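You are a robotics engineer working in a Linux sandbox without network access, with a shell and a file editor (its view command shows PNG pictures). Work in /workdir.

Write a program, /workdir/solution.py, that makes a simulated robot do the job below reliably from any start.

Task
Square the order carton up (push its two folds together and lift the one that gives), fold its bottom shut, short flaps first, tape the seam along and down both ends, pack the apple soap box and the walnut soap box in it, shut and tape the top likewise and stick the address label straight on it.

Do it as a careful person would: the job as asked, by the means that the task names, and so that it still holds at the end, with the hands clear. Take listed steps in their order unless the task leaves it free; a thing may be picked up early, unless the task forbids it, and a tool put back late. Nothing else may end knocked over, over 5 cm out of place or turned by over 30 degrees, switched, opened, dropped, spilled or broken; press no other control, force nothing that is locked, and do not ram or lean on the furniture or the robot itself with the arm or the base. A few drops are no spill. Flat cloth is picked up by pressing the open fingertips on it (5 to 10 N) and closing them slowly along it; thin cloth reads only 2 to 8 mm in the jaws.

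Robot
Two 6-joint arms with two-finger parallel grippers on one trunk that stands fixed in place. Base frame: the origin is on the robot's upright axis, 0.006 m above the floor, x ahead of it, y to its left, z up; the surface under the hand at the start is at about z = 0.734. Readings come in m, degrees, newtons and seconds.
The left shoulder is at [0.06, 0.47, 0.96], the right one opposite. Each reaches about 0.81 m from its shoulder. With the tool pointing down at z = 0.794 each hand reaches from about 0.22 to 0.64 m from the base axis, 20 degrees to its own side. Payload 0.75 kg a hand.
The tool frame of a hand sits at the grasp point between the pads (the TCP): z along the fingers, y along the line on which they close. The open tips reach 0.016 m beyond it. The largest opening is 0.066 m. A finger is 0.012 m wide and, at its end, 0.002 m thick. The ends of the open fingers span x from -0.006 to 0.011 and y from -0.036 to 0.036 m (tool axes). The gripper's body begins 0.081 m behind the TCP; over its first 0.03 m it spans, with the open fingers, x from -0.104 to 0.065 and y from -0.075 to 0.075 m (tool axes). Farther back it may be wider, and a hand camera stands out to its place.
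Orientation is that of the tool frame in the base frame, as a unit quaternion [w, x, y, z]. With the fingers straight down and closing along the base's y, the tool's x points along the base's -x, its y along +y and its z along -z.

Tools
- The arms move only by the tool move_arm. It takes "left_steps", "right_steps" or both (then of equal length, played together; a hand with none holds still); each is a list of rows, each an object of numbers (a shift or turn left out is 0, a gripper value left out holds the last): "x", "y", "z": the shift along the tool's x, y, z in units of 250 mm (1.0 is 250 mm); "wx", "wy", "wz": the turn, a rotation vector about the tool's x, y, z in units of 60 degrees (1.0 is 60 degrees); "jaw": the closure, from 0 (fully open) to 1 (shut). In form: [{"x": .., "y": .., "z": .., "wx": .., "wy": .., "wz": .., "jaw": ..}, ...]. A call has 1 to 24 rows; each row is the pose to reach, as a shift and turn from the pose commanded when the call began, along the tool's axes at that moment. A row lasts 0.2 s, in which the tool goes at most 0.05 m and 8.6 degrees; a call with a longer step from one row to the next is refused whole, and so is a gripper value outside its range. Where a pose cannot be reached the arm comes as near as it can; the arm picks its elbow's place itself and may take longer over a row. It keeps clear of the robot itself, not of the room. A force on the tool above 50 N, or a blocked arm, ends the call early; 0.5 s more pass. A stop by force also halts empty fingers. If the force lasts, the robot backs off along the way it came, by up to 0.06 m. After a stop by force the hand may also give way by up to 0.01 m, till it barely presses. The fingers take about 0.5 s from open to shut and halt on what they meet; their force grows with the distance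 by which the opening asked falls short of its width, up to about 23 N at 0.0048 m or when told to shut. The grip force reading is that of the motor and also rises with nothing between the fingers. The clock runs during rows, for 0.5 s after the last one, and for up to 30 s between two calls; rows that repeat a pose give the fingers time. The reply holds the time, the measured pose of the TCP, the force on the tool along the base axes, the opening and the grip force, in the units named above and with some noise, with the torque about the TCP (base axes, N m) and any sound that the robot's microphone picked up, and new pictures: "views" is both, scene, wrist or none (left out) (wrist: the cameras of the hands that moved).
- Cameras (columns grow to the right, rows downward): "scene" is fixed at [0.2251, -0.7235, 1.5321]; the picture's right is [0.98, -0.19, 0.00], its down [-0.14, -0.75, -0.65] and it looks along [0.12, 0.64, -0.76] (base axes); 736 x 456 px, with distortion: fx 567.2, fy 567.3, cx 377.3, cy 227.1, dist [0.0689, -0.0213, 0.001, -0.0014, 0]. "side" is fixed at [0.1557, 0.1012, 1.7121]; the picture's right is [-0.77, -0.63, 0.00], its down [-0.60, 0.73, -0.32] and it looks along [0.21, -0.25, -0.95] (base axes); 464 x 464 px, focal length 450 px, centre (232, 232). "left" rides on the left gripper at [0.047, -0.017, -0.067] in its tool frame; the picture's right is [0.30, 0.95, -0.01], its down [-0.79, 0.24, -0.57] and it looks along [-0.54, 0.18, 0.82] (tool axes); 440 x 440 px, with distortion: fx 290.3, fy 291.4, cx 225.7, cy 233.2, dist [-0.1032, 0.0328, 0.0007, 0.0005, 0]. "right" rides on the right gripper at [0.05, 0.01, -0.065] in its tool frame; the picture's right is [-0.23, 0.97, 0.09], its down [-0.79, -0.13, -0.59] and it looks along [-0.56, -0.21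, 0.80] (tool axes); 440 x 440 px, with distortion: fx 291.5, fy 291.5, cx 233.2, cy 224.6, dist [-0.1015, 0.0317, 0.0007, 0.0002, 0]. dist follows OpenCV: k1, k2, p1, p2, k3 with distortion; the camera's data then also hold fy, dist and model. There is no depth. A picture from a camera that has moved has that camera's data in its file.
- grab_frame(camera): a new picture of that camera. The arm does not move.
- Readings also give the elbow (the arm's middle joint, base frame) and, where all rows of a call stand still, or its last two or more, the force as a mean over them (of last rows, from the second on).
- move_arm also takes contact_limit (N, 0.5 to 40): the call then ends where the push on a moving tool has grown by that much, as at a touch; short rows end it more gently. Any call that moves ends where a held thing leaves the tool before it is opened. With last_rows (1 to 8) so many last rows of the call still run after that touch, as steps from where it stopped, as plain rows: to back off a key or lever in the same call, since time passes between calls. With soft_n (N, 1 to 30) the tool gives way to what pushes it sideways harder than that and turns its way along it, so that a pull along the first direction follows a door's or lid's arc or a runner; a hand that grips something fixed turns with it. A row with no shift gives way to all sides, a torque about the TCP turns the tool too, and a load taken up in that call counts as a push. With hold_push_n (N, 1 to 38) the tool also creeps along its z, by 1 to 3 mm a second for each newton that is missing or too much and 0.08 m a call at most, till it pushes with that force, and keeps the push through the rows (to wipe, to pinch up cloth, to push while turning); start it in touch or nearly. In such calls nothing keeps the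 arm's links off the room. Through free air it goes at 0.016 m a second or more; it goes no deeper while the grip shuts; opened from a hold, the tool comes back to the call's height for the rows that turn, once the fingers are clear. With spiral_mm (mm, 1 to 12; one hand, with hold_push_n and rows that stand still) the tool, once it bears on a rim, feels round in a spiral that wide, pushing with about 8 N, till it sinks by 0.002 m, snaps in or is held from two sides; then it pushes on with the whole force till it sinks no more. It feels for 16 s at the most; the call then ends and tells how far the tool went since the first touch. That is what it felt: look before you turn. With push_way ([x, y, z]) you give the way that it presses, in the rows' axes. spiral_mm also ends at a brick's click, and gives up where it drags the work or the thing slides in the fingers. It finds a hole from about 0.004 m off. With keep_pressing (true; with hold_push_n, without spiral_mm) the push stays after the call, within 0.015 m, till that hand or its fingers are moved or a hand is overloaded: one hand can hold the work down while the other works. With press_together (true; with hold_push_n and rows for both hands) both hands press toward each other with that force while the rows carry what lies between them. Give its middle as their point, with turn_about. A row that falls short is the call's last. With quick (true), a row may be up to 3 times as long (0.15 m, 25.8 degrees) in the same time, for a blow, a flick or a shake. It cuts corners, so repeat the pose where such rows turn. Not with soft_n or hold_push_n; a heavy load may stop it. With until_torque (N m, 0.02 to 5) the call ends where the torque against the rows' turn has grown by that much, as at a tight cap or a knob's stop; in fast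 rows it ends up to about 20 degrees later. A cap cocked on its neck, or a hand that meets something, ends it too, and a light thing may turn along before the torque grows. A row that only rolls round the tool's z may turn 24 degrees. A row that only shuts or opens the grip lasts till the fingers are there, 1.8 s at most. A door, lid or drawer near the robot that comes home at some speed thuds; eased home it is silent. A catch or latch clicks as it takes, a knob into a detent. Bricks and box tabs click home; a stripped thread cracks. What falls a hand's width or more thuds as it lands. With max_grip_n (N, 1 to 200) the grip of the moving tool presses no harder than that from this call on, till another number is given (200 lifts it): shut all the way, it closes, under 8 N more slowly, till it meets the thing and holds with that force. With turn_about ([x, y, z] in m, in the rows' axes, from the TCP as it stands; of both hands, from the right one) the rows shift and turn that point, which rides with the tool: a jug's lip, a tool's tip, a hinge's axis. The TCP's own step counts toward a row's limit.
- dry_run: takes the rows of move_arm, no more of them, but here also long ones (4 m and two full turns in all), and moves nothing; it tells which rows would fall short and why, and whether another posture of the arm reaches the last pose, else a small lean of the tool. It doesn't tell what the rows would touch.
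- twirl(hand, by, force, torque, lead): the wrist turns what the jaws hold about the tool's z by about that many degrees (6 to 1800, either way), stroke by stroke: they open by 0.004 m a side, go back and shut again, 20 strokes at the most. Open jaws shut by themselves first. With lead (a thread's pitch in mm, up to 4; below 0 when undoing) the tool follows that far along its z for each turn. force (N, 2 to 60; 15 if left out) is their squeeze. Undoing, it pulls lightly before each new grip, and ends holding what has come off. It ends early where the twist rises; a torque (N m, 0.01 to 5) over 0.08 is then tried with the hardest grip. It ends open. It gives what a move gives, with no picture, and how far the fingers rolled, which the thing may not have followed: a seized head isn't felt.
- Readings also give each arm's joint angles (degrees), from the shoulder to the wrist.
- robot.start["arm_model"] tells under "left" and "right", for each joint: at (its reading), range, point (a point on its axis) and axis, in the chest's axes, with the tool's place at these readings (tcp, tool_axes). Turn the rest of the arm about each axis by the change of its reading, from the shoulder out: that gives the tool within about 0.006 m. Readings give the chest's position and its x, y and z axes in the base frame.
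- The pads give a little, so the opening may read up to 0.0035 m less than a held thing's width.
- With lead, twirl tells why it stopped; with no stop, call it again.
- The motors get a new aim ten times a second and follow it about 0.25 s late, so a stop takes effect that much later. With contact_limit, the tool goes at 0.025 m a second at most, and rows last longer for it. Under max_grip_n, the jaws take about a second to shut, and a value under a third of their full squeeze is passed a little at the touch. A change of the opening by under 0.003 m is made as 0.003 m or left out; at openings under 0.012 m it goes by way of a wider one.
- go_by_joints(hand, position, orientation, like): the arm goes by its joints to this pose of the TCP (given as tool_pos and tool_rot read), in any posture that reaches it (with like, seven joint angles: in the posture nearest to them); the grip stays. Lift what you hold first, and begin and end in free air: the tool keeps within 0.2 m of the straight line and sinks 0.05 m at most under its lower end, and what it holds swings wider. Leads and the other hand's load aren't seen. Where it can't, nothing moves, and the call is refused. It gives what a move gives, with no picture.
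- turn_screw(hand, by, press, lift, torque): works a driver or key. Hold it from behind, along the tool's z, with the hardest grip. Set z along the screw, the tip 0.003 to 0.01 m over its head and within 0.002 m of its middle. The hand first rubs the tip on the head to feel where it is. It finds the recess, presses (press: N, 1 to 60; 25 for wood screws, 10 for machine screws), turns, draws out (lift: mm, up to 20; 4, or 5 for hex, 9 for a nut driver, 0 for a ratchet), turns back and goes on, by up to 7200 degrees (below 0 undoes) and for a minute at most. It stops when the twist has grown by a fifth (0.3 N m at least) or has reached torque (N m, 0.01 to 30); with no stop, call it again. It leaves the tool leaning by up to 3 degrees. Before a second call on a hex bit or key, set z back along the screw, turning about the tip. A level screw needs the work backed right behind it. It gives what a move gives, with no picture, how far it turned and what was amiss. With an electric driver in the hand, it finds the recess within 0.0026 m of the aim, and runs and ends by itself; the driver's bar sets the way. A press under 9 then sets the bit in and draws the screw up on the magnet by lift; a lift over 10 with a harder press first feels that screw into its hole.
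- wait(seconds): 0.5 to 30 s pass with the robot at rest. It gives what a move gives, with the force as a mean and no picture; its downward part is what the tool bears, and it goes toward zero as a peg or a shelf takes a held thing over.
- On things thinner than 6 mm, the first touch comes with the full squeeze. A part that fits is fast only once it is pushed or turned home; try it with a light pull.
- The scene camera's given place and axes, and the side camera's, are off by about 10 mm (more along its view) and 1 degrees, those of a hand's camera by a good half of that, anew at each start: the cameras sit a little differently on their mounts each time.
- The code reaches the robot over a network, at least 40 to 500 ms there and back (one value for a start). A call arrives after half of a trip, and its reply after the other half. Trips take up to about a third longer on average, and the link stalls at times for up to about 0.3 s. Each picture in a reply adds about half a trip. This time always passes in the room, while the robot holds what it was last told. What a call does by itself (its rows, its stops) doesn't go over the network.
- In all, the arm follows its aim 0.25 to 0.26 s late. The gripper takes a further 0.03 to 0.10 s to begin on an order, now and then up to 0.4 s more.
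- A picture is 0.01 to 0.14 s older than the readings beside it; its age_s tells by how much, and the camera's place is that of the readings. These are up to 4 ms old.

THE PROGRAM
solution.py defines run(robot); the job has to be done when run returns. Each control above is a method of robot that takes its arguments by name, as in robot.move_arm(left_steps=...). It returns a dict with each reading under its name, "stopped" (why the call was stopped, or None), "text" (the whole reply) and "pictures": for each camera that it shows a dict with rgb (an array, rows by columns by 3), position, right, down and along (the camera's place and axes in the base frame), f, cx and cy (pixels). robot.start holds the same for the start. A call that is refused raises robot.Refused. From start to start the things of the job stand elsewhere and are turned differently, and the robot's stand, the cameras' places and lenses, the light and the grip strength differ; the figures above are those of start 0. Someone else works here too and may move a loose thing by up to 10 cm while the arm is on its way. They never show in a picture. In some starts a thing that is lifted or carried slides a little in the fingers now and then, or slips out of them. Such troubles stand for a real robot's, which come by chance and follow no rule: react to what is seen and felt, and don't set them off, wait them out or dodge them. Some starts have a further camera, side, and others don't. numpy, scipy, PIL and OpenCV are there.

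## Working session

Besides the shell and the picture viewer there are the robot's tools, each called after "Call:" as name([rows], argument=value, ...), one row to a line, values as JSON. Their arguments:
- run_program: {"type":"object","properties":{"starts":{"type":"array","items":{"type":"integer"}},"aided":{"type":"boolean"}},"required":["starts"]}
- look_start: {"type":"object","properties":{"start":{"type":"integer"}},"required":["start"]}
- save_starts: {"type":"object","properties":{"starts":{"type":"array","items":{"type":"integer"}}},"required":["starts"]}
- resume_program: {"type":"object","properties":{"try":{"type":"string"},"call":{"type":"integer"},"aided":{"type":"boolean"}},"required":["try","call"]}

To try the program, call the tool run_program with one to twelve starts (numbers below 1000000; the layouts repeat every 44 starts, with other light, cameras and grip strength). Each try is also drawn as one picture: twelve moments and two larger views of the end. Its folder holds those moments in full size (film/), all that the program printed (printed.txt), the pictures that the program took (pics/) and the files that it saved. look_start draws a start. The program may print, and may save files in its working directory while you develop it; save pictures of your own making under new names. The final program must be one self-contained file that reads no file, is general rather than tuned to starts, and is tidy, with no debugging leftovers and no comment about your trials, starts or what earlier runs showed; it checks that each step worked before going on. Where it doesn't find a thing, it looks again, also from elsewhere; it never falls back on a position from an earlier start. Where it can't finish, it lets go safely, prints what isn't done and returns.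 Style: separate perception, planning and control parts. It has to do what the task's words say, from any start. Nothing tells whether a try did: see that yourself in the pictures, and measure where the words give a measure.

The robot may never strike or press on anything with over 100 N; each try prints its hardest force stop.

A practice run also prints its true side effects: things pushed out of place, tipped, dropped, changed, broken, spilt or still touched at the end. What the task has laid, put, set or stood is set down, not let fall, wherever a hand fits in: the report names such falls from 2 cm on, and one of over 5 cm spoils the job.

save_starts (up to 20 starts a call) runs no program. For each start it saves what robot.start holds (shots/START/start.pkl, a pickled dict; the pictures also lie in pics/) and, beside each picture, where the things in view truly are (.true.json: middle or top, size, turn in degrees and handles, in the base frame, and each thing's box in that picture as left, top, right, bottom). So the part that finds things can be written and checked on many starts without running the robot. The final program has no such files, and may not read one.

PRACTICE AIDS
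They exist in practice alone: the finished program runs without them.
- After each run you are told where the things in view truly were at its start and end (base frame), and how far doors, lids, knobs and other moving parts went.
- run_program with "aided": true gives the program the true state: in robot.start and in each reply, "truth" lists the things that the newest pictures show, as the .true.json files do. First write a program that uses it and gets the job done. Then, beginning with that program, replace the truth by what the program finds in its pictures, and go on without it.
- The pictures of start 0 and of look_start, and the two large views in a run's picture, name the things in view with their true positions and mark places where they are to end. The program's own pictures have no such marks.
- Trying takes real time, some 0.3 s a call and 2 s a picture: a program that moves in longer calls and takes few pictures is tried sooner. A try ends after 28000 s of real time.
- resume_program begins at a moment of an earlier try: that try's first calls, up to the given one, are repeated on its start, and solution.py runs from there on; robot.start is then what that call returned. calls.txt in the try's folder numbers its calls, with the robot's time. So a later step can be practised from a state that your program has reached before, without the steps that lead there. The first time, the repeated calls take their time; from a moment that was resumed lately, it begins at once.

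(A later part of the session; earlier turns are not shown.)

```bash
cd /workdir && wc -l src/*.py && cat build.sh
```

```text
   177 src/10_geometry.py
   104 src/20_robot.py
   227 src/30_vision.py
   213 src/40_things.py
   264 src/50_perception.py
   263 src/60_planning.py
   130 src/65_skills.py
   266 src/66_skills2.py
   200 src/68_places.py
   194 src/70_control.py
   231 src/80_job.py
   370 src/85_steps.py
    21 src/90_run.py
  2660 total
#!/bin/bash
# build.sh final | build.sh [LAST step count] [RESUME ck path] [experiment file]
cd /workdir
if [ "$1" = final ]; then cat src/*.py | grep -v '#D$' > solution.py; else
cat src/*.py dev/harness.py dev/why.py > solution.py
echo "LAST = ${1:-99}; RESUME = '/workdir/${2}'" >> solution.py
[ -n "$3" ] && cat "$3" >> solution.py
[ -n "$2" ] && python -c "
import pickle,sys
exec(open('/workdir/solution.py').read())
for f in sorted(glob.glob(RESUME.replace('@','*'))): n,k,j=pickle.load(open(f,'rb')); print(f.split('/')[-2],'resume at call',n,'step',k,'clock',j.arms.reading['clock'])"
fi
python -m py_compile solution.py && wc -l solution.py
```

```bash
cd /workdir && cat src/85_steps.py src/90_run.py
```

```text
class Job(Worker):
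    """The steps of the job. Each looks, plans, acts and checks what came of it."""

    gun_home = held = None  # where the tape gun lay at first, and how it sits in the hand
    pinch = None  # how the fingers sit on the label
    nudged = False  # the feeder is pushed once at most, so that it stays about where it stood

    def steps(self):
        return [("find the things", self.survey),
                ("make room", self.make_room),
                ("square the carton up", self.square),
                ("stand it bottom up", self.stand_up),
                ("fold the bottom's short flaps", partial(self.fold, SHORT)),
                ("shut and tape the bottom", self.shut),
                ("put the tape gun back", self.put_gun_back),
                ("turn the carton over", self.turn_over),
                ("pack the apple soap box", partial(self.pack, "apple", -1)),
                ("pack the walnut soap box", partial(self.pack, "walnut", 1)),
                ("fold the top's short flaps", partial(self.fold, SHORT)),
                ("shut and tape the top", self.shut),
                ("put the tape gun back", self.put_gun_back),
                ("lay the label on the carton", self.lay_label),
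                ("press the label on", self.press_label),
                ("leave the tape gun as it lay", self.restore_gun)]

    def recover(self):
        """After a step has gone wrong: bring the hands clear, see anew how everything stands, and tidy up."""
        self.let_go()
        if self.planner.table_edge is not None:
            self.things["carton"] = with_flaps_found(self.track("carton"), SHORT + LONG, self.views)
            for name in set(self.things) - {"carton", "leaflet"}:
                if name in Soap.tints and self.things["carton"].below and self.packed(name):
                    del self.things[name]
                else:
                    self.track(name)
            self.tidy()

    def shift(self, name, plan):
        """Push, drag or carry a thing as planned."""
        self.park(*set(HANDS) - set(plan.hands))
        motion, hand = self.reach(f"move the {name}", name, plan.make, **only(plan.choice)), plan.hands[0]
        if name == "gun":
            self.gun_home = self.gun_home or self.things["gun"]
        self.arms.play(motion, 0)
        self.arms.true_up(plan.hands)
        if plan.make is moving:
            self.take_hold(hand, name)
        self.arms.play(motion, 1)
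        ST(*plan.hands)  #D
        if plan.make is moving:
            self.arms.release(hand, motion.keys[-1].gap[0])
        else:
            self.arms.catch_up(plan.hands)
            ST(*plan.hands)  #D
        self.arms.play(motion, 2)
        self.track_after(name, motion)

    def tidy(self, *motions):
        """Put the loose things where they are to hand, and out of the way of the work and of these motions."""
        zones = [self.planner.swept(motion) for motion in motions]
        for _ in range(8):
            name, plan = next(((name, plan) for name, plan in tidying_plans(self.planner, zones) if plan), (None, None))
            if not plan:
                break
            self.shift(name, plan)
        D("astray", [name for name in LOOSE if name in self.things and not well_placed(self.planner, name, self.things[name], zones, 0.01)].__repr__())  #D
        self.park(*HANDS)

    def nudge_feeder(self):
        plan = not self.nudged and nudging_plan(self.planner, self.things["feeder"])
        if plan:
            self.nudged = True
            self.shift("feeder", plan)

    def make_room(self):
        for _ in range(6):
            motions = squaring_plan(self.planner.without(*LOOSE), self.things["carton"])
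            D("plan", [m.cost for m in motions], motions[-1].keys[0].work.T[0, :2, 3], azimuth(motions[-1].keys[0].work.T[0, :3, 0]))  #D
            self.tidy(*motions)
            if motions[0].make is squaring:
                return self.nudge_feeder()
            self.shift("carton", motions[0])
        raise Trouble("the flat carton doesn't get to where it can be squared up")

    def square(self):
        raised = 0.0
        for _ in range(6):
            carton = self.things["carton"]
            if carton.corner > 66:
                return
            flat = carton.corner < 10
            if flat and not self.planner.best_on("carton", carton, **SQUARING):
                self.make_room()
            motion = self.reach("square the carton up", "carton", raised=[raised if flat else -0.005], **SQUARING)
            self.arms.play(motion, 0)
            self.arms.true_up(HANDS, 0.0008)
            self.arms.play(motion, 1)
            wider = self.arms.spread()
            D("-- wider", wider); ST(); self.look(); TR()  #D
            raised += 0.002 * np.sign(wider)
            if flat and not -0.009 < wider < 0.013:  # the pad has slid over the carton, or has lifted all of it
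                self.arms.play(motion, 1, back=True)
                self.arms.play(self.arms.here(HANDS).to(force=0, rows=3).by(np.outer([-0.02, 0.02], carton.T[:3, 0]), step=0.007).by(0.05 * UP))
                self.track("carton", *HANDS, corner=10)
                continue
            self.arms.play(motion, 2)
            self.arms.wait(6)
            D("-- over"); ST(); self.look(); TR()  #D
            self.arms.play(motion, 3)
            self.track_after("carton", motion, corner=80)
            TR(); CK("sq%d" % _)  #D
        raise Trouble("the carton doesn't stay open")

    def turn_carton(self, station, after, way):
        goal = station.find(self.planner, self.things["carton"], after, way)
        motion = self.reach("turn the carton", "carton", goal=[goal], **way)
        for phase in range(4):
            self.arms.play(motion, phase)
            D("  spread", self.arms.spread())  #D
            if self.arms.spread() < -0.02:
                raise Trouble("the carton is not between the hands")
        self.arms.play(motion, 4)
        self.things["carton"] = goal
        self.track("carton", *HANDS)

    def bring(self, station):
        for _ in range(4):
            carton = self.things["carton"]
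            if station.cost(self.planner, carton) < np.inf:
                return
            goal = station.find(self.planner, carton, carton, SLIDING)
            self.shift("carton", self.planner.best_on("carton", carton, goal=[goal], **SLIDING))
            D("slid", goal.place[:2], goal.yaw, "err", (self.things["carton"].place - goal.place)[:2] * 1e3, self.things["carton"].yaw - goal.yaw)  #D
        raise Trouble("the carton doesn't get to where it is needed")

    def stand_up(self):
        if isinstance(self.things["carton"], LyingCarton):
            for _ in range(3):
                carton = self.things["carton"]
                plan = not can_stand_up(self.planner, carton) and shoving_plan(self.planner, carton)
                if not plan:
                    break
                self.shift("carton", plan)
            self.turn_carton(FOLDING_STATION, Carton(0, 0, 0, carton.table), STANDING_UP)

    def turn_over(self):
        if not self.things["carton"].below:
            self.bring(FLIPPING_STATION)
            self.turn_carton(PACKING_STATION, flipped(self.things["carton"]), dict(LIFTING, turn=(180, -180)))

    def hard_enough(self, motion):
        """A folding motion that has begun, with as much force as the creases turn out to need."""
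        hard, choice = 1.0, motion.choice
        while self.arms.spread(2) > 0.006 + 0.002 * len(choice["flaps"]):
            hard += 0.3
            if hard > 2:
                self.arms.play(motion, 0, 1, back=True)
                raise Trouble("a flap doesn't give")
            motion = folding(self.things["carton"], hard=hard, **choice)
            self.arms.play(motion.end_of(1))
            D("  harder", hard, self.arms.spread(2))  #D
        return motion

    def fold(self, flaps):
        """Fold the short flaps in together, or the long ones in turn."""
        station, rest, enough = (FOLDING_STATION, 90, 81) if flaps == SHORT else (SHUTTING_STATION, 54, 42)
        for _ in range(6):
            standing = tuple(flap for flap in flaps if self.things["carton"].flaps[flap] < enough)[:1 + (flaps == SHORT)]
            if not standing:
                return
            self.bring(station)
            motion = self.reach("fold the flaps", "carton", **FOLDING[standing])
            self.arms.play(motion, 0)
            self.arms.true_up(HANDS)
            self.arms.play(motion, 1)
            ST(); self.look(); TR(); D("  spread", self.arms.spread())  #D
            motion = self.hard_enough(motion)
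            self.arms.play(motion, 2)
            self.arms.wait(4)
            ST(); self.look(); TR()  #D
            self.arms.play(motion, 3)
            self.things["carton"] = self.things["carton"].folded(standing, rest)
            self.things["carton"] = with_flaps_found(self.track("carton", *HANDS), flaps, self.views)
            D("flaps", self.things["carton"].flaps); TR()  #D
        raise Trouble("the flaps don't stay folded")

    def measure_gun(self):
        """The left hand looks how the tape gun sits in the right one."""
        held, ahead = self.held.changed(tool=self.arms.pose("right")), seam_of(self.things["carton"])[1]
        for _ in range(3):
            views = [self.look_at("left", apply(held.T, Gun.roll), (0.25, 0.34), 0.15, unit(-ahead - 0.75 * held.T[:3, 2] - 0.7 * UP))] + self.look()
            found = max((refine(other, views, (9, 6, 4, 2, 1.3, 1), y=0.005, aside=0.003) for other in turned(held.moved((0, 0), 14), 21, 7)),
                        key=lambda other: evidence(other, views))
            D("held", found.x, found.y, found.yaw, found.aside, [np.round(agreement(found, [v]), 2) for v in views], resemblance(found, views)); DRAW("held", views, found)  #D
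            if "red tape gun" in PX.fresh: D("  true middle", (apply(inverse(found.T), PX.truth["red tape gun"]["centre"]) * 1e3 - 29 * UP).round())  #D
            if convincing(found, views, tinted=0):
                self.held = found.changed(tool=np.eye(4), x=found.x - 0.003)  # it creeps out of the fingers a little
                self.arms.load["right"] = self.held.solids()
                return
        raise Trouble("the tape gun doesn't sit right in the hand")

    def stroke(self, *without):
        strokes = alternatives(carton=[self.things["carton"]], held=[self.held], pull=[1.2], **TAPING)
        return self.planner.choose("tape the seam", strokes, ["carton", *without], margin=0)

    def put_gun_back(self):
        self.let_go()
        self.track("gun")

    def restore_gun(self):
        for _ in range(3):
            gun = self.things["gun"]
            if np.linalg.norm(gun.place - self.gun_home.place) < 0.032 and abs(wrap(gun.yaw - self.gun_home.yaw)) < 20:
                return self.park("right")
            plan = moving_plan(self.planner, "gun", close_to(self.gun_home))
            if plan:
                self.shift("gun", plan)
        raise Trouble("the tape gun doesn't get back to its place")

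    def stick(self, stroke):
        """Begin the taping stroke, and again with more force, till the tape is heard to unwind."""
        for firm in (5.5, 6.3, 7.0):
            stroke.choice["firm"], self.arms.heard = firm, ""
            motion = taping(**stroke.choice)
            self.arms.start(motion)
            self.arms.play(motion, 0)
            if "rip" in self.arms.heard:
                return
        raise Trouble("the tape doesn't stick")

    def roll(self, stroke, *phases):
        """Play phases of the taping stroke. Where the roller falls behind, give it more room at an edge, or else pull harder."""
        for phase in phases:
            self.arms.heard, caught = "", False
            for attempt in range(5):
                motion = taping(**stroke.choice)
                keys = [key for key in motion.keys if key.phase == phase]
                self.arms.play(motion if not attempt or phase == 4 and caught else motion.end_of(phase), phase)
                before, wanted, now = (apply(T @ inverse(self.held.grip), Gun.roller) for T in (keys[-2].T[0], keys[-1].T[0], self.arms.pose("right")))
                behind = (wanted - now) @ unit(wanted - before)
                top, a = seam_of(self.things["carton"]); D("  roller", phase, (np.array([a, UP, np.cross(UP, a)]) @ (now - top) * 1e3).round(), "behind", behind, "pull", stroke.choice["pull"])  #D
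                if behind < 0.005:
                    break
                caught = behind > {1: 0.008, 2: np.inf, 3: 0.008, 4: 0.03}[phase]
                self.held.x -= 0.004 * caught
                stroke.choice["pull"] += 0.3 if caught else min(100 * behind, 1.5)
            else:
                raise Trouble("the tape gun's roller doesn't get on")
            if "snap" in self.arms.heard and phase in (2, 3) or "rip" not in self.arms.heard:
                raise Trouble("the tape doesn't run off in one piece")

    def tape(self):
        """With the gun at the far end, the left hand shuts the flaps; it makes way when the tape holds them."""
        self.approach(self.stroke())
        self.arms.true_up(["right"])
        self.measure_gun()
        astride = self.reach("hold the flaps down", "carton", **HOLDING_ASTRIDE)
        self.arms.play(astride, 0)
        self.things["carton"] = self.things["carton"].folded()
        carton = self.track("carton", "left")
        stroke = self.stroke("left")
        beside = self.planner.keeping_clear(self.planner.swept(stroke, work=False))
        aside = beside.choose("hold the carton", alternatives(carton=[carton], **HOLDING_ASIDE), ["carton", "right"], margin=0)
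        self.stick(stroke)
        self.roll(stroke, 1, 2)
        self.look("left"); TR()  #D
        self.arms.play(astride, 1)
        self.approach(aside)
        self.arms.true_up(["left"])
        self.arms.play(aside, 0)
        self.roll(stroke, 3, 4)
        self.things["carton"] = carton.folded().changed(taped=True)
        self.arms.play(stroke, 5)
        self.arms.play(stroke, 6)
        self.arms.play(aside, 1)

    def shut(self):
        if self.things["carton"].taped:
            return
        self.fold(LONG)
        self.bring(TAPING_STATION)
        self.park("left")
        CK("long%d" % STEP[0])  #D
        self.take("gun", **TAKING_GUN)
        _, gun, grip = self.carried["right"]
        self.gun_home, self.held = self.gun_home or gun, HeldGun(np.degrees(np.arcsin(grip[0, 2])))
        self.tape()

    def packed(self, name):
        """Look into the carton from above: does this soap box lie in it?"""
        carton = self.things["carton"]
        return lies_in(carton, Soap.tints[name], self.look_at("left", carton.place, (0.3, 0.36), 0.04))

    def pack(self, name, slot):
        if name not in self.things:
            return
        self.bring(PACKING_STATION)
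        self.park("right")
        self.take(name, **TAKING_SOAP)
        self.look("left")  #D
        motion = self.reach("reach into the carton", "carton", hand=["left"], slot=[slot], **PACKING)
        self.arms.play(motion, 0)
        ST("left"); self.look("left"); TR()  #D
        soap = self.carried.pop("left")[1]
        self.arms.release("left")
        self.arms.play(motion, 1)
        if not self.packed(name):
            self.things[name] = soap
            raise Trouble(f"the {name} soap box is not in the carton")

    def take_label(self):
        self.track("carton")
        self.bring(LABEL_STATION)
        self.park("right")
        motion = self.reach("take the label", "feeder", **TAKING_LABEL)
        self.arms.play(motion, 0)
        self.arms.true_up(["left"])
        self.arms.grip("left")
        self.arms.play(motion, 1)
        self.pinch = label_grip(motion.choice["swing"], motion.choice["roll"])
        self.arms.carry("left", Label.local_solids.at(inverse(self.pinch) @ about(0 * X, X, -SAG) @ pose(Label.length / 2 * Y)), 0)

    def measure_label(self, bend):
        """The right hand looks how the label sits in the left one, which holds it at this slope."""
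        tool = self.arms.pose("left")
        T = self.arms.load["left"].at(tool).T[0]
        expected = Label(*T[:2, 3], azimuth(T[:3, 0]), T[2, 3]).changed(slope=bend + SAG)
        variants = [variant.changed(droop=droop) for variant in turned(expected, 24, 4) for droop in spread(8, 8)]
        for _ in range(3):
            views = [self.look_at("right", T[:3, 3], (0.2, 0.3), 0.15, unit(-T[:3, 2] - UP))] + self.look()
            label = locate(variants, views, (0.02, 0.02), 0.005, table=0.005, slope=6, droop=6)
            CMP("label", label, views)  #D
            if resemblance(label, views) > 0.4:
                self.pinch = inverse(label.changed(droop=0).T @ pose(-Label.length / 2 * Y, rotation(X, label.slope - bend))) @ tool
                return
        self.arms.release("left")
        raise Trouble("the label is not in the hand")

    def lay_label(self):
        """The right hand holds the label's far end down while the left fingers come off its glue."""
        if self.arms.free("left"):
            self.take_label()
        choice = self.reach("lay the label on the carton", "carton", grip=[self.pinch], **LAYING_LABEL).choice
        self.measure_label(choice["bend"])
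        carton = self.track("carton", "right")
        motion = laying_label(carton, **dict(choice, grip=self.pinch))
        self.arms.start(motion)
        self.arms.play(motion, 0)
        spots = [(0.045 * choice["way"], 0.04), (0.025 * choice["way"], 0.04)]
        press = self.planner.choose("hold the label down", alternatives(carton=[carton], hand=["right"], spots=[spots], **PRESSING), ["carton"])
        self.approach(press)
        self.arms.play(press, 0)
        self.arms.carry("left", Boxes(), 0)
        self.arms.play(motion, 1)
        self.arms.play(press, 1)

    def press_label(self):
        self.park("left")
        spots = [(way * along, gap) for way, gap in ((1, 0.018), (-1, 0.052)) for along in spread(0.048, 0.016)]
        self.arms.play(self.reach("press the label on", "carton", hand=["right"], spots=[spots], **PRESSING))
        top, ahead = seam_of(self.things["carton"])
        self.look_at("right", top, (0.24, 0.3), 0.1)
        carton = self.track("carton", "right")
        label = follow(Label(*top[:2], carton.yaw + 90, top[2]), self.views, wide=0)
        CMP("label", label, self.views)  #D
        self.park("right")
        if not convincing(label, self.views) or abs(wrap(label.yaw - carton.yaw, 90)) > 6:
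            raise Trouble("the label doesn't lie straight on the carton")


def run(robot):
    job = Job(robot)

    def succeeds(*actions):
        try:
            for action in actions:
                action()
        except Exception as trouble:  # whatever has gone wrong, the hands must end up clear
            D(traceback.format_exc())  #D
            print("Trouble:", trouble)
            return False
        return True

    for k, (_, step) in enumerate(job.steps()):
        if not succeeds(step) and not any(succeeds(job.recover, step) for _ in range(3)):
            succeeds(job.let_go) or succeeds(job.withdraw)
            print("Not done:", "; ".join(words for words, _ in job.steps()[k:]))
            return
    print("The carton is packed, taped and labelled.")
```

```bash
cd /workdir && cat src/80_job.py
```

```text
# ======================================================================================
# The job
# ======================================================================================

TABLE_GUESS = 0.737
SEARCHES = {  # where on the table to search: the thing at the middle of that area, its half size, turns and step
    "carton": (LyingCarton(0.39, -0.13, -90, TABLE_GUESS), (0.22, 0.3), (42, 3.5), 0.012),
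    "leaflet": (Leaflet(0.75, -0.15, -90, TABLE_GUESS), (0.2, 0.4), (40, 4), 0.012),
    "feeder": (Feeder(0.5, 0.15, -90, TABLE_GUESS), (0.27, 0.4), (64, 8), 0.009),
    "gun": (Gun(0.46, -0.55, 10, TABLE_GUESS), (0.22, 0.22), (77, 7), 0.009),
    **{name: (Soap(0.45, 0.1, 0, TABLE_GUESS).changed(tint=tint), (0.3, 0.45), (84, 12), 0.007) for name, tint in Soap.tints.items()}}


class Worker:
    """Looking and reaching, as all steps of the job use them."""

    def __init__(self, robot):
        self.robot, self.things, self.views = robot, {}, []
        self.carried = {}  # for a hand: the name of a thing, how it lay, and the hand's pose on it
        self.calibration = Calibration(robot.start["pictures"])
        self.fixed = [name for name in self.calibration.cameras if name not in HANDS]
        self.arms = Arms(robot, self.calibration.arms)
        self.planner = Planner(self.arms, self.things)
        self.mounts = {hand: inverse(self.arms.read_pose(hand)) @ self.view(hand, robot.start).given for hand in HANDS}

    def view(self, camera, reply=None, margin=0.008):
        picture = (reply or self.robot.grab_frame(camera=camera))["pictures"][camera]
        joints, gaps = ({hand: read(hand) for hand in HANDS} for read in (self.arms.joints, self.arms.opening))
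        return self.calibration.prepare(View(camera, picture, joints, gaps), margin)

    def look(self, *hands, margin=0.008):
        return [self.view(camera, margin=margin) for camera in (*self.fixed, *hands)]

    def go(self, hand, q, gap=None):
        gap = self.arms.gap[hand] if gap is None else gap
        if abs(q - self.arms.goal[hand]).max() > 0.002 or gap != self.arms.gap[hand]:
            path = self.planner.route(hand, q, max(gap, self.arms.gap[hand]))
            self.arms.travel(hand, path, gap, 0.6 if len(self.arms.load[hand].half) else 1.0)

    def approach(self, motion):
        """Bring the hands to where a motion begins, the one whose place is free first."""
        moves = list(zip(motion.hands, (q[0] for q in motion.q), motion.keys[0].gap))
        moves.sort(key=lambda move: -self.arms.models[move[0]].boxes(*move[1:]).clearance(self.arms.boxes(OTHER[move[0]])))
        for move in moves:
            self.go(*move)

    def park(self, *hands):
        for hand in hands:
            q = np.radians([-25 if hand == "right" else 0, -62, 150, 0, 55, 0])
            if abs(q - self.arms.goal[hand]).max() > 0.01:
                self.go(hand, q)
                self.arms.restate(hand)

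    def look_at(self, hand, target, distances=(0.25, 0.4), slant=0.4, way=-UP):
        poses = self.planner.viewpoints(hand, self.mounts[hand], target, distances, slant, 250, way)
        self.approach(self.planner.choose("look there", poses, margin=0.03))
        return self.view(hand)

    def search(self, name, views):
        thing, half, turns, step = SEARCHES[name]
        table = self.things["carton"].table if self.things else TABLE_GUESS
        return locate(turned(thing.changed(table=table), *turns), views, half, step, 5)

    def track(self, name, *hands, **expected):
        """Find a thing where it is expected, else round about, else from other places. Gives it as it is now."""
        thing = self.things[name] = self.things[name].changed(**expected)
        views = self.look(*hands)
        for wide in (0, 1, 1, 2, 2):
            found = follow(thing, views, wide)
            CMP(name, found, views)  #D
            if convincing(found, views):
                self.things[name], self.views = found, views
                return found
            if wide:
                free = [hand for hand in HANDS if self.arms.free(hand)]
                if not free:
                    break
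                hand = min(free, key=lambda hand: np.linalg.norm(Arm(hand).shoulder - thing.place))
                self.park(*set(free) - {hand})
                views = [self.look_at(hand, thing.solids().corners().mean((0, 1)), (0.3, 0.45))] + self.look()
        raise Trouble(f"the {name} is not to be seen")

    def track_after(self, name, motion, **expected):
        """Find a thing where a motion should have left it."""
        T = motion.keys[-1].work.T[0] @ inverse(motion.keys[0].work.T[0]) @ self.things[name].T
        return self.track(name, *motion.hands, x=T[0, 3], y=T[1, 3], yaw=azimuth(T[:3, 0]), **expected)

    def notice_changes(self):
        """Has a loose thing gone from its place to another one that the last views show?"""
        moved = False
        for name in {*LOOSE, "feeder"} & set(self.things):
            thing = self.things[name]
            if not convincing(thing, self.views):
                found = follow(thing, self.views, 1)
                if convincing(found, self.views) and apart(found, thing) > 0.012 and agreement(found, self.views)[0] > 0.6:
                    D("moved!", name); CMP(name, found, self.views)  #D
                    self.things[name], moved = found, True
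        return moved

    def reach(self, purpose, name, make, **choices):
        """Choose a motion on a thing and go to its start. Look again from there, and start anew if anything has moved."""
        for _ in range(4):
            before = self.things[name]
            motion = self.planner.choose(purpose, self.planner.options(name, before, make, **choices), [name])
            D(purpose, {k: v for k, v in motion.choice.items() if np.isscalar(v) or k == 'styles'}, motion.cost)  #D
            self.approach(motion)
            if apart(before, self.track(name, *filter(self.arms.free, motion.hands))) < 0.01 and not self.notice_changes():
                motion = next(alternatives(make, self.things[name], **only(motion.choice)))
                self.arms.start(motion)
                return motion
        raise Trouble(f"the {name} doesn't stay where it is")

    def holds(self, hand, thing):
        return abs(self.arms.opening(hand) + 0.001 - thing.breadth) < 0.006

    def take_hold(self, hand, name):
        self.arms.grip(hand, self.things[name].squeeze)
        if not self.holds(hand, self.things[name]):
            raise Trouble(f"the {name} is not between the fingers")

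    def take(self, name, **skill):
        motion = self.reach(f"take the {name}", name, **skill)
        hand, thing = motion.hands[0], self.things[name]
        self.arms.play(motion, 0)
        self.arms.true_up([hand])
        self.take_hold(hand, name)
        self.carried[hand] = name, self.things.pop(name), motion.grip
        self.arms.carry(hand, thing.solids().at(inverse(thing.T @ motion.grip)), thing.weight)
        self.arms.play(motion, 1)

    def put_back(self, hand):
        """Lay what the hand carries where it lay, or else find where it has fallen."""
        name, thing, grip = self.carried[hand]
        if self.holds(hand, thing):
            motion = self.planner.choose(f"put the {name} back", alternatives(laying, thing=close_to(thing), hand=[hand], grip=[grip]), margin=0)
            self.approach(motion)
            self.arms.true_up([hand])
            self.arms.play(motion, 0)
            self.things[name] = motion.choice["thing"]
        else:
            motion, below = None, self.arms.pose(hand) @ inverse(grip)
            self.things[name] = thing.changed(x=below[0, 3], y=below[1, 3], yaw=azimuth(below[:3, 0]))
        del self.carried[hand]
        self.arms.release(hand, thing.gap)
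        if motion:
            self.arms.play(motion, 1)

    def withdraw(self):
        """Stop pushing, let go of what is not being carried, and draw the hands back from whatever they touch."""
        self.arms.play(self.arms.here(HANDS).to(force=0, rows=4))
        for hand in HANDS:
            if self.arms.free(hand) and self.arms.opening(hand) > self.arms.gap[hand] + 0.003:
                self.arms.release(hand, min(self.arms.opening(hand) + 0.02, OPEN))
            if self.arms.boxes(hand).clearance(self.planner.obstacles([hand])) < 0.015:
                self.arms.play(self.planner.retreat(hand))

    def let_go(self):
        """From whatever the hands were doing, put down what they carry and bring them clear."""
        self.withdraw()
        self.park(*set(HANDS) - set(self.carried))
        for hand in list(self.carried):
            self.put_back(hand)
            self.park(hand)

    def calibration_views(self, hand, carton, count=7):
        """Pictures of the flat carton from postures that differ as much as they can."""
        postures = np.zeros((0, 6))
        for farthest, slant in ((0.45, 0.6), (0.55, 0.8), (0.62, 0.9), (0.7, 0.9)):
            if len(postures) < 30:
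                poses = self.planner.viewpoints(hand, self.mounts[hand], carton.middle[:3, 3], (farthest - 0.17, farthest), slant, 400)
                q = np.reshape([motion.q[0][0] for motion in self.planner.feasible(poses, margin=0.05)], (-1, 6))
                postures = np.vstack([postures, q[(headroom(q) > 10) & (abs(q[:, 3]) < 1.7) & (abs(q[:, 4]) > 0.25)]])
        chosen = [postures[0]]
        for _ in range(count):
            chosen.append(postures[np.linalg.norm((postures[:, None] - chosen) * [2, 2, 2, 1, 1.5, 0.6], axis=2).min(1).argmax()])
        views = []
        for q in sorted(chosen[1:], key=lambda q: q[5]):
            self.go(hand, q)
            views.append(self.view(hand, margin=0.025))
        self.park(hand)
        return views

    def calibrate(self):
        """Find the errors of the arms' and cameras' readings, and the table's height, from the flat carton."""
        self.things.clear()
        first = self.search("carton", [self.view(self.fixed[0], self.robot.start, 0.025)])
        self.things.update(carton=first, unexplored=Unexplored(0, 0, 0, TABLE_GUESS))
        for hand in HANDS:
            self.arms.restate(hand)
        self.park(*HANDS)
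        for enough in (0.72, 0.62, 0.5):
            views = self.look(margin=0.025)
            finds = [refine(first, views[:1])] + [self.search("carton", [view]) for view in views]
            carton = max(finds, key=lambda find: max(evidence(find, [view]) for view in views) * resemblance(find, views))
            for hand in HANDS:
                views += self.calibration_views(hand, carton)
            carton = self.calibration.begin(carton, views, self.mounts)
            CMP("carton", carton, views)  #D
            if all(agreement(carton, [view for view in views if view.name == hand])[0] > enough for hand in HANDS):
                self.things["carton"] = carton
                return views
            self.calibration.adopt(0 * self.calibration.x)
            first = carton
        raise Trouble("the flat carton is not to be found")

    def survey(self):
        """Find all the things and the table's edge, and refine the calibration on them."""
        earlier = self.calibrate()
        views, missing, table = self.look(), list(SEARCHES)[1:], self.things["carton"].table
        for scatter in (0, 0.1, 0.1):
            for hand, spots in (("left", ((0.42, 0.28), (0.42, 0.05))), ("right", ((0.46, -0.53),))):
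                spots = self.planner.random.uniform(-scatter, scatter, 2) + spots
                views += [self.look_at(hand, np.array([x, y, table]), (0.4, 0.48), 0.25) for x, y in spots]
                self.park(hand)
            for name in list(missing):
                thing = self.search(name, views)
                CMP(name, thing, views)  #D
                if convincing(thing, views):
                    self.things[name] = thing
                    missing.remove(name)
            if not missing:
                break
        if set(missing) - {"leaflet"}:
            raise Trouble("not to be found: " + ", ".join(missing))
        del self.things["unexplored"]
        things = self.calibration.improve(list(self.things.values()), earlier + views, (3, 2, 1.5, 1))
        self.things.update(zip(list(self.things), things))
        self.planner.table_edge = table_edge(things, earlier + views)
        D("edge", self.planner.table_edge[:2, [0, 3]].ravel())  #D
```

```bash
cd /workdir && cat src/50_perception.py | sed -n 1,175p
```

```text
# ======================================================================================
# Perception: finding things, and calibrating arms and cameras on them
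# ======================================================================================

CHANCE = 0.35  # the support that an outline gets from edges that have nothing to do with it


def spread(half, step):
    count = int(half / step + 0.5)
    return np.arange(-count, count + 1) * step


def agreement(thing, views, reach=2.0, part=slice(None)):
    """How well the views bear the thing's outline out (0 to 1), and how many of its points are in sight."""
    outline, solids, support, count = thing.outline()[part], thing.solids(), 0.0, 0
    for view in views:
        borne, clear = view.support(*view.normals(outline[view.sees(outline, solids)]), reach)
        support, count = support + borne.sum(), count + clear.sum()
    return support / max(count, 1), count


def evidence(thing, views, reach=2.0, part=slice(None)):
    share, count = agreement(thing, views, reach, part)
    return (share - 0.2) * count


def resemblance(thing, views):
    """How much of the thing shows its tint in the views, from 0 to 1."""
    alike, clear = np.sum([view.likeness(thing.patches(), thing.tint) for view in views], (0, 2))
    return alike / max(clear, 1)


def scan(variants, views, half, step, keep=4):
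    """Slide each variant of a thing over the table, half (x, y) to either side; gives the best distinct finds."""
    everywhere = np.stack(np.meshgrid(spread(half[0], step), spread(half[1], step), [0.0]), -1).reshape(-1, 1, 3)
    finds = []
    for thing in variants:
        outline, solids, patches = thing.outline(), thing.solids(), thing.patches()
        colour = 0
        for view in views:
            alike, clear = view.likeness(patches[::len(patches) // 40 + 1] + everywhere, thing.tint)
            colour = colour + (alike - CHANCE * clear).mean(1)
        likely = np.argsort(-colour)[:400]
        shifts, score = everywhere[likely], 0.6 * colour[likely]
        for view in views:
            shown = outline[view.sees(outline, solids)]
            shown = shown[::len(shown.points) // 130 + 1]
            points = (shown.points + shifts).astype(np.float32)
            at = view.project(points)
            normals = (view.project(points + 1e-3 * shown.along) - at)[..., ::-1] * [-1, 1]
            support, clear = view.support(at, normals, 1.5 + step * view.focal[0] / np.linalg.norm(view.eye - thing.place))
            score += (support - CHANCE * clear).sum(1) / max(len(shown.points), 1)
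        for _ in range(keep):
            shift = shifts[score.argmax(), 0]
            finds.append((score.max(), thing.moved(shift)))
            score[np.linalg.norm(shifts[:, 0] - shift, axis=1) < 1.5 * step] = -9
    best = []
    for _, thing in sorted(finds, key=lambda find: -find[0]):
        if len(best) < keep and all(apart(thing, other) > 1.3 * step for other in best):
            best.append(thing)
    return best


def apart(thing, other):
    """How far two states of a thing are from each other, at the most."""
    return np.linalg.norm(thing.solids().corners() - other.solids().corners(), axis=-1).max()


def refine(thing, views, reaches=(5, 3, 2, 1.3, 1), **doubts):
    """Fit the thing's place, and further values that are named with their doubt, to the views."""
    doubts = {"x": 0.01, "y": 0.01, "yaw": 5, **doubts}
    cameras = [view.T for view in views]

    def moved(x):
        return thing.changed(**{name: getattr(thing, name) + doubt * step for (name, doubt), step in zip(doubts.items(), x)})

    return moved(settle(lambda x: (moved(x).outline(), moved(x).solids(), cameras), np.zeros(len(doubts)), views, reaches))


def locate(variants, views, half, step, keep=4, **doubts):
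    """The best fit, starting from what a scan finds and from the middle variant."""
    return max((refine(thing, views, **doubts) for thing in [variants[len(variants) // 2], *scan(variants, views, half, step, keep)]),
               key=lambda thing: evidence(thing, views) * (0.2 + resemblance(thing, views)))


def turned(thing, half, step):
    return [thing.changed(yaw=thing.yaw + by) for by in spread(half, step)]


def follow(thing, views, wide, flaps_known=False):
    """Find a thing again close to where it is expected (0), in a wide area round that (1), or lying any way in a wider one (2)."""
    half, step, turns = ((0.02, 0.005, (6, 3)), (0.14, 0.009, (42, 6)), (0.3, 0.009, (90 if isinstance(thing, Carton) else 176, 8)))[wide]
    if isinstance(thing, Soap) and wide:
        turns = 84, 12
    if not isinstance(thing, Carton) or thing.corner < 5 and wide < 2:
        return locate(turned(thing, *turns), views, (half, half), step, 3)
    corners = [thing.corner] if thing.taped or thing.below else np.arange(2, 125, 11.0) if wide else np.maximum(thing.corner + spread(12, 6), 2)
    variants = [variant.changed(corner=corner) for variant in turned(thing, *turns) for corner in corners]
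    found = locate(variants, views, (half, half), step, 3, corner=5, **{f"flap{k}": 4 for k in range(4) if not thing.taped})
    if flaps_known or thing.taped or isinstance(thing, LyingCarton) or convincing(found, views) and not wide:
        return found
    return follow(with_flaps_found(found, LONG + SHORT, views), views, 0, True)


def with_flaps_found(carton, flaps, views):
    """The carton with these flaps at the angles that the views show, whatever was expected."""
    for k in flaps:
        carton = max((carton.folded([k], angle) for angle in np.arange(-10.0, 125, 2.5)),
                     key=lambda other: evidence(other, views) - 0.1 * abs(other.flaps - carton.flaps).sum())
    return carton


def convincing(thing, views, tinted=0.3):
    share, count = agreement(thing, views)
    return share > 0.47 and count > 35 and resemblance(thing, views) >= tinted


def lies_in(carton, tint, view):
    """Does a view from above show this tint on the carton's floor, in places that differ in hue from the card?"""
    floor = apply(carton.T, list(product(spread(0.1, 0.004), spread(0.072, 0.004), [0.038])))
    tones, (alike, _) = view.tone[view.index(view.project(floor))], view.likeness(floor, tint)
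    off_hue = tones @ unit(np.cross([1, 1, 1], np.median(tones, 0)))
    D("  packed", alike[abs(off_hue) > 0.075].sum())  #D
    return alike[abs(off_hue) > 0.075].sum() > 20


def table_edge(things, views):
    """The table's near edge, as a frame whose x points onto the table: the line at which the table's colour begins."""
    solids, table = sum((thing.solids() for thing in things), Boxes()).grown(0.006), things[0].table
    xs, ys, best = np.arange(0.12, 0.45, 0.005), np.arange(-0.55, 0.38, 0.015), (-1, None)
    points = np.stack(np.meshgrid(xs, ys, [table]), -1).reshape(-1, 3)
    seen, alike = 0, 0
    for view in views:
        at = view.index(view.project(points))
        shown, hue = view.clear[at] & ~hidden(points, view.eye, solids), view.tone[at] @ [1, -1, 0]
        usual = hue[shown & (points[:, 0] > 0.36)]
        if len(usual) > 50:
            seen, alike = seen + shown, alike + shown * (hue > 0.6 * np.median(usual))
    wood = ((alike > 0.7 * seen) | hidden(points, points.mean(0) + 9 * UP, solids)).reshape(len(ys), len(xs))
    for turn in spread(12, 1):
        profile = np.mean([np.interp(xs - y * sin(turn), xs, row) for y, row in zip(ys, wood)], 0)
        rise = ndimage.gaussian_filter1d(profile, 2, order=1)
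        if rise.max() > best[0]:
            best = rise.max(), pose((xs[rise.argmax()], 0, table), rotation(UP, turn))
    return best[1]


class Calibration:
    """What the readings get wrong: each arm's base and joint zeros, and how each camera sits."""

    ARM = np.r_[[0.006] * 3, [0.008] * 3, np.radians([1.2, 1, 1, 4, 2.5, 4])]
    HAND_CAMERA = np.r_[[0.0006] * 3, 0.008, 0.008, 0.004]  # turning about the fingertips
    FIXED_CAMERA = np.r_[0.008, 0.008, 0.015, [0.015] * 3]

    def __init__(self, cameras):
        self.cameras = list(cameras)
        self.arms = {hand: Arm(hand) for hand in HANDS}
        self.seats = dict.fromkeys(HANDS, np.eye(4))
        self.adopt(np.zeros(24 + 6 * len(self.cameras)))

    def adopt(self, x):
        self.x = x
        for arm, errors in zip(self.arms.values(), x[:24].reshape(2, 12) * self.ARM):
            arm.base, arm.offsets = pose(arm.shoulder) @ untwist(errors[:6]), errors[6:]
        doubts = [self.HAND_CAMERA if name in HANDS else self.FIXED_CAMERA for name in self.cameras]
        self.mounts = dict(zip(self.cameras, untwist(x[24:].reshape(-1, 6) * doubts)))
        for hand, seat in self.seats.items():
            self.mounts[hand] = seat @ pose(0.097 * UP) @ self.mounts[hand] @ pose(-0.097 * UP)

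    def true_poses(self, views):
        poses = np.array([view.given @ self.mounts[view.name] for view in views])
        for hand, arm in self.arms.items():
            own = [k for k, view in enumerate(views) if view.name == hand]
```

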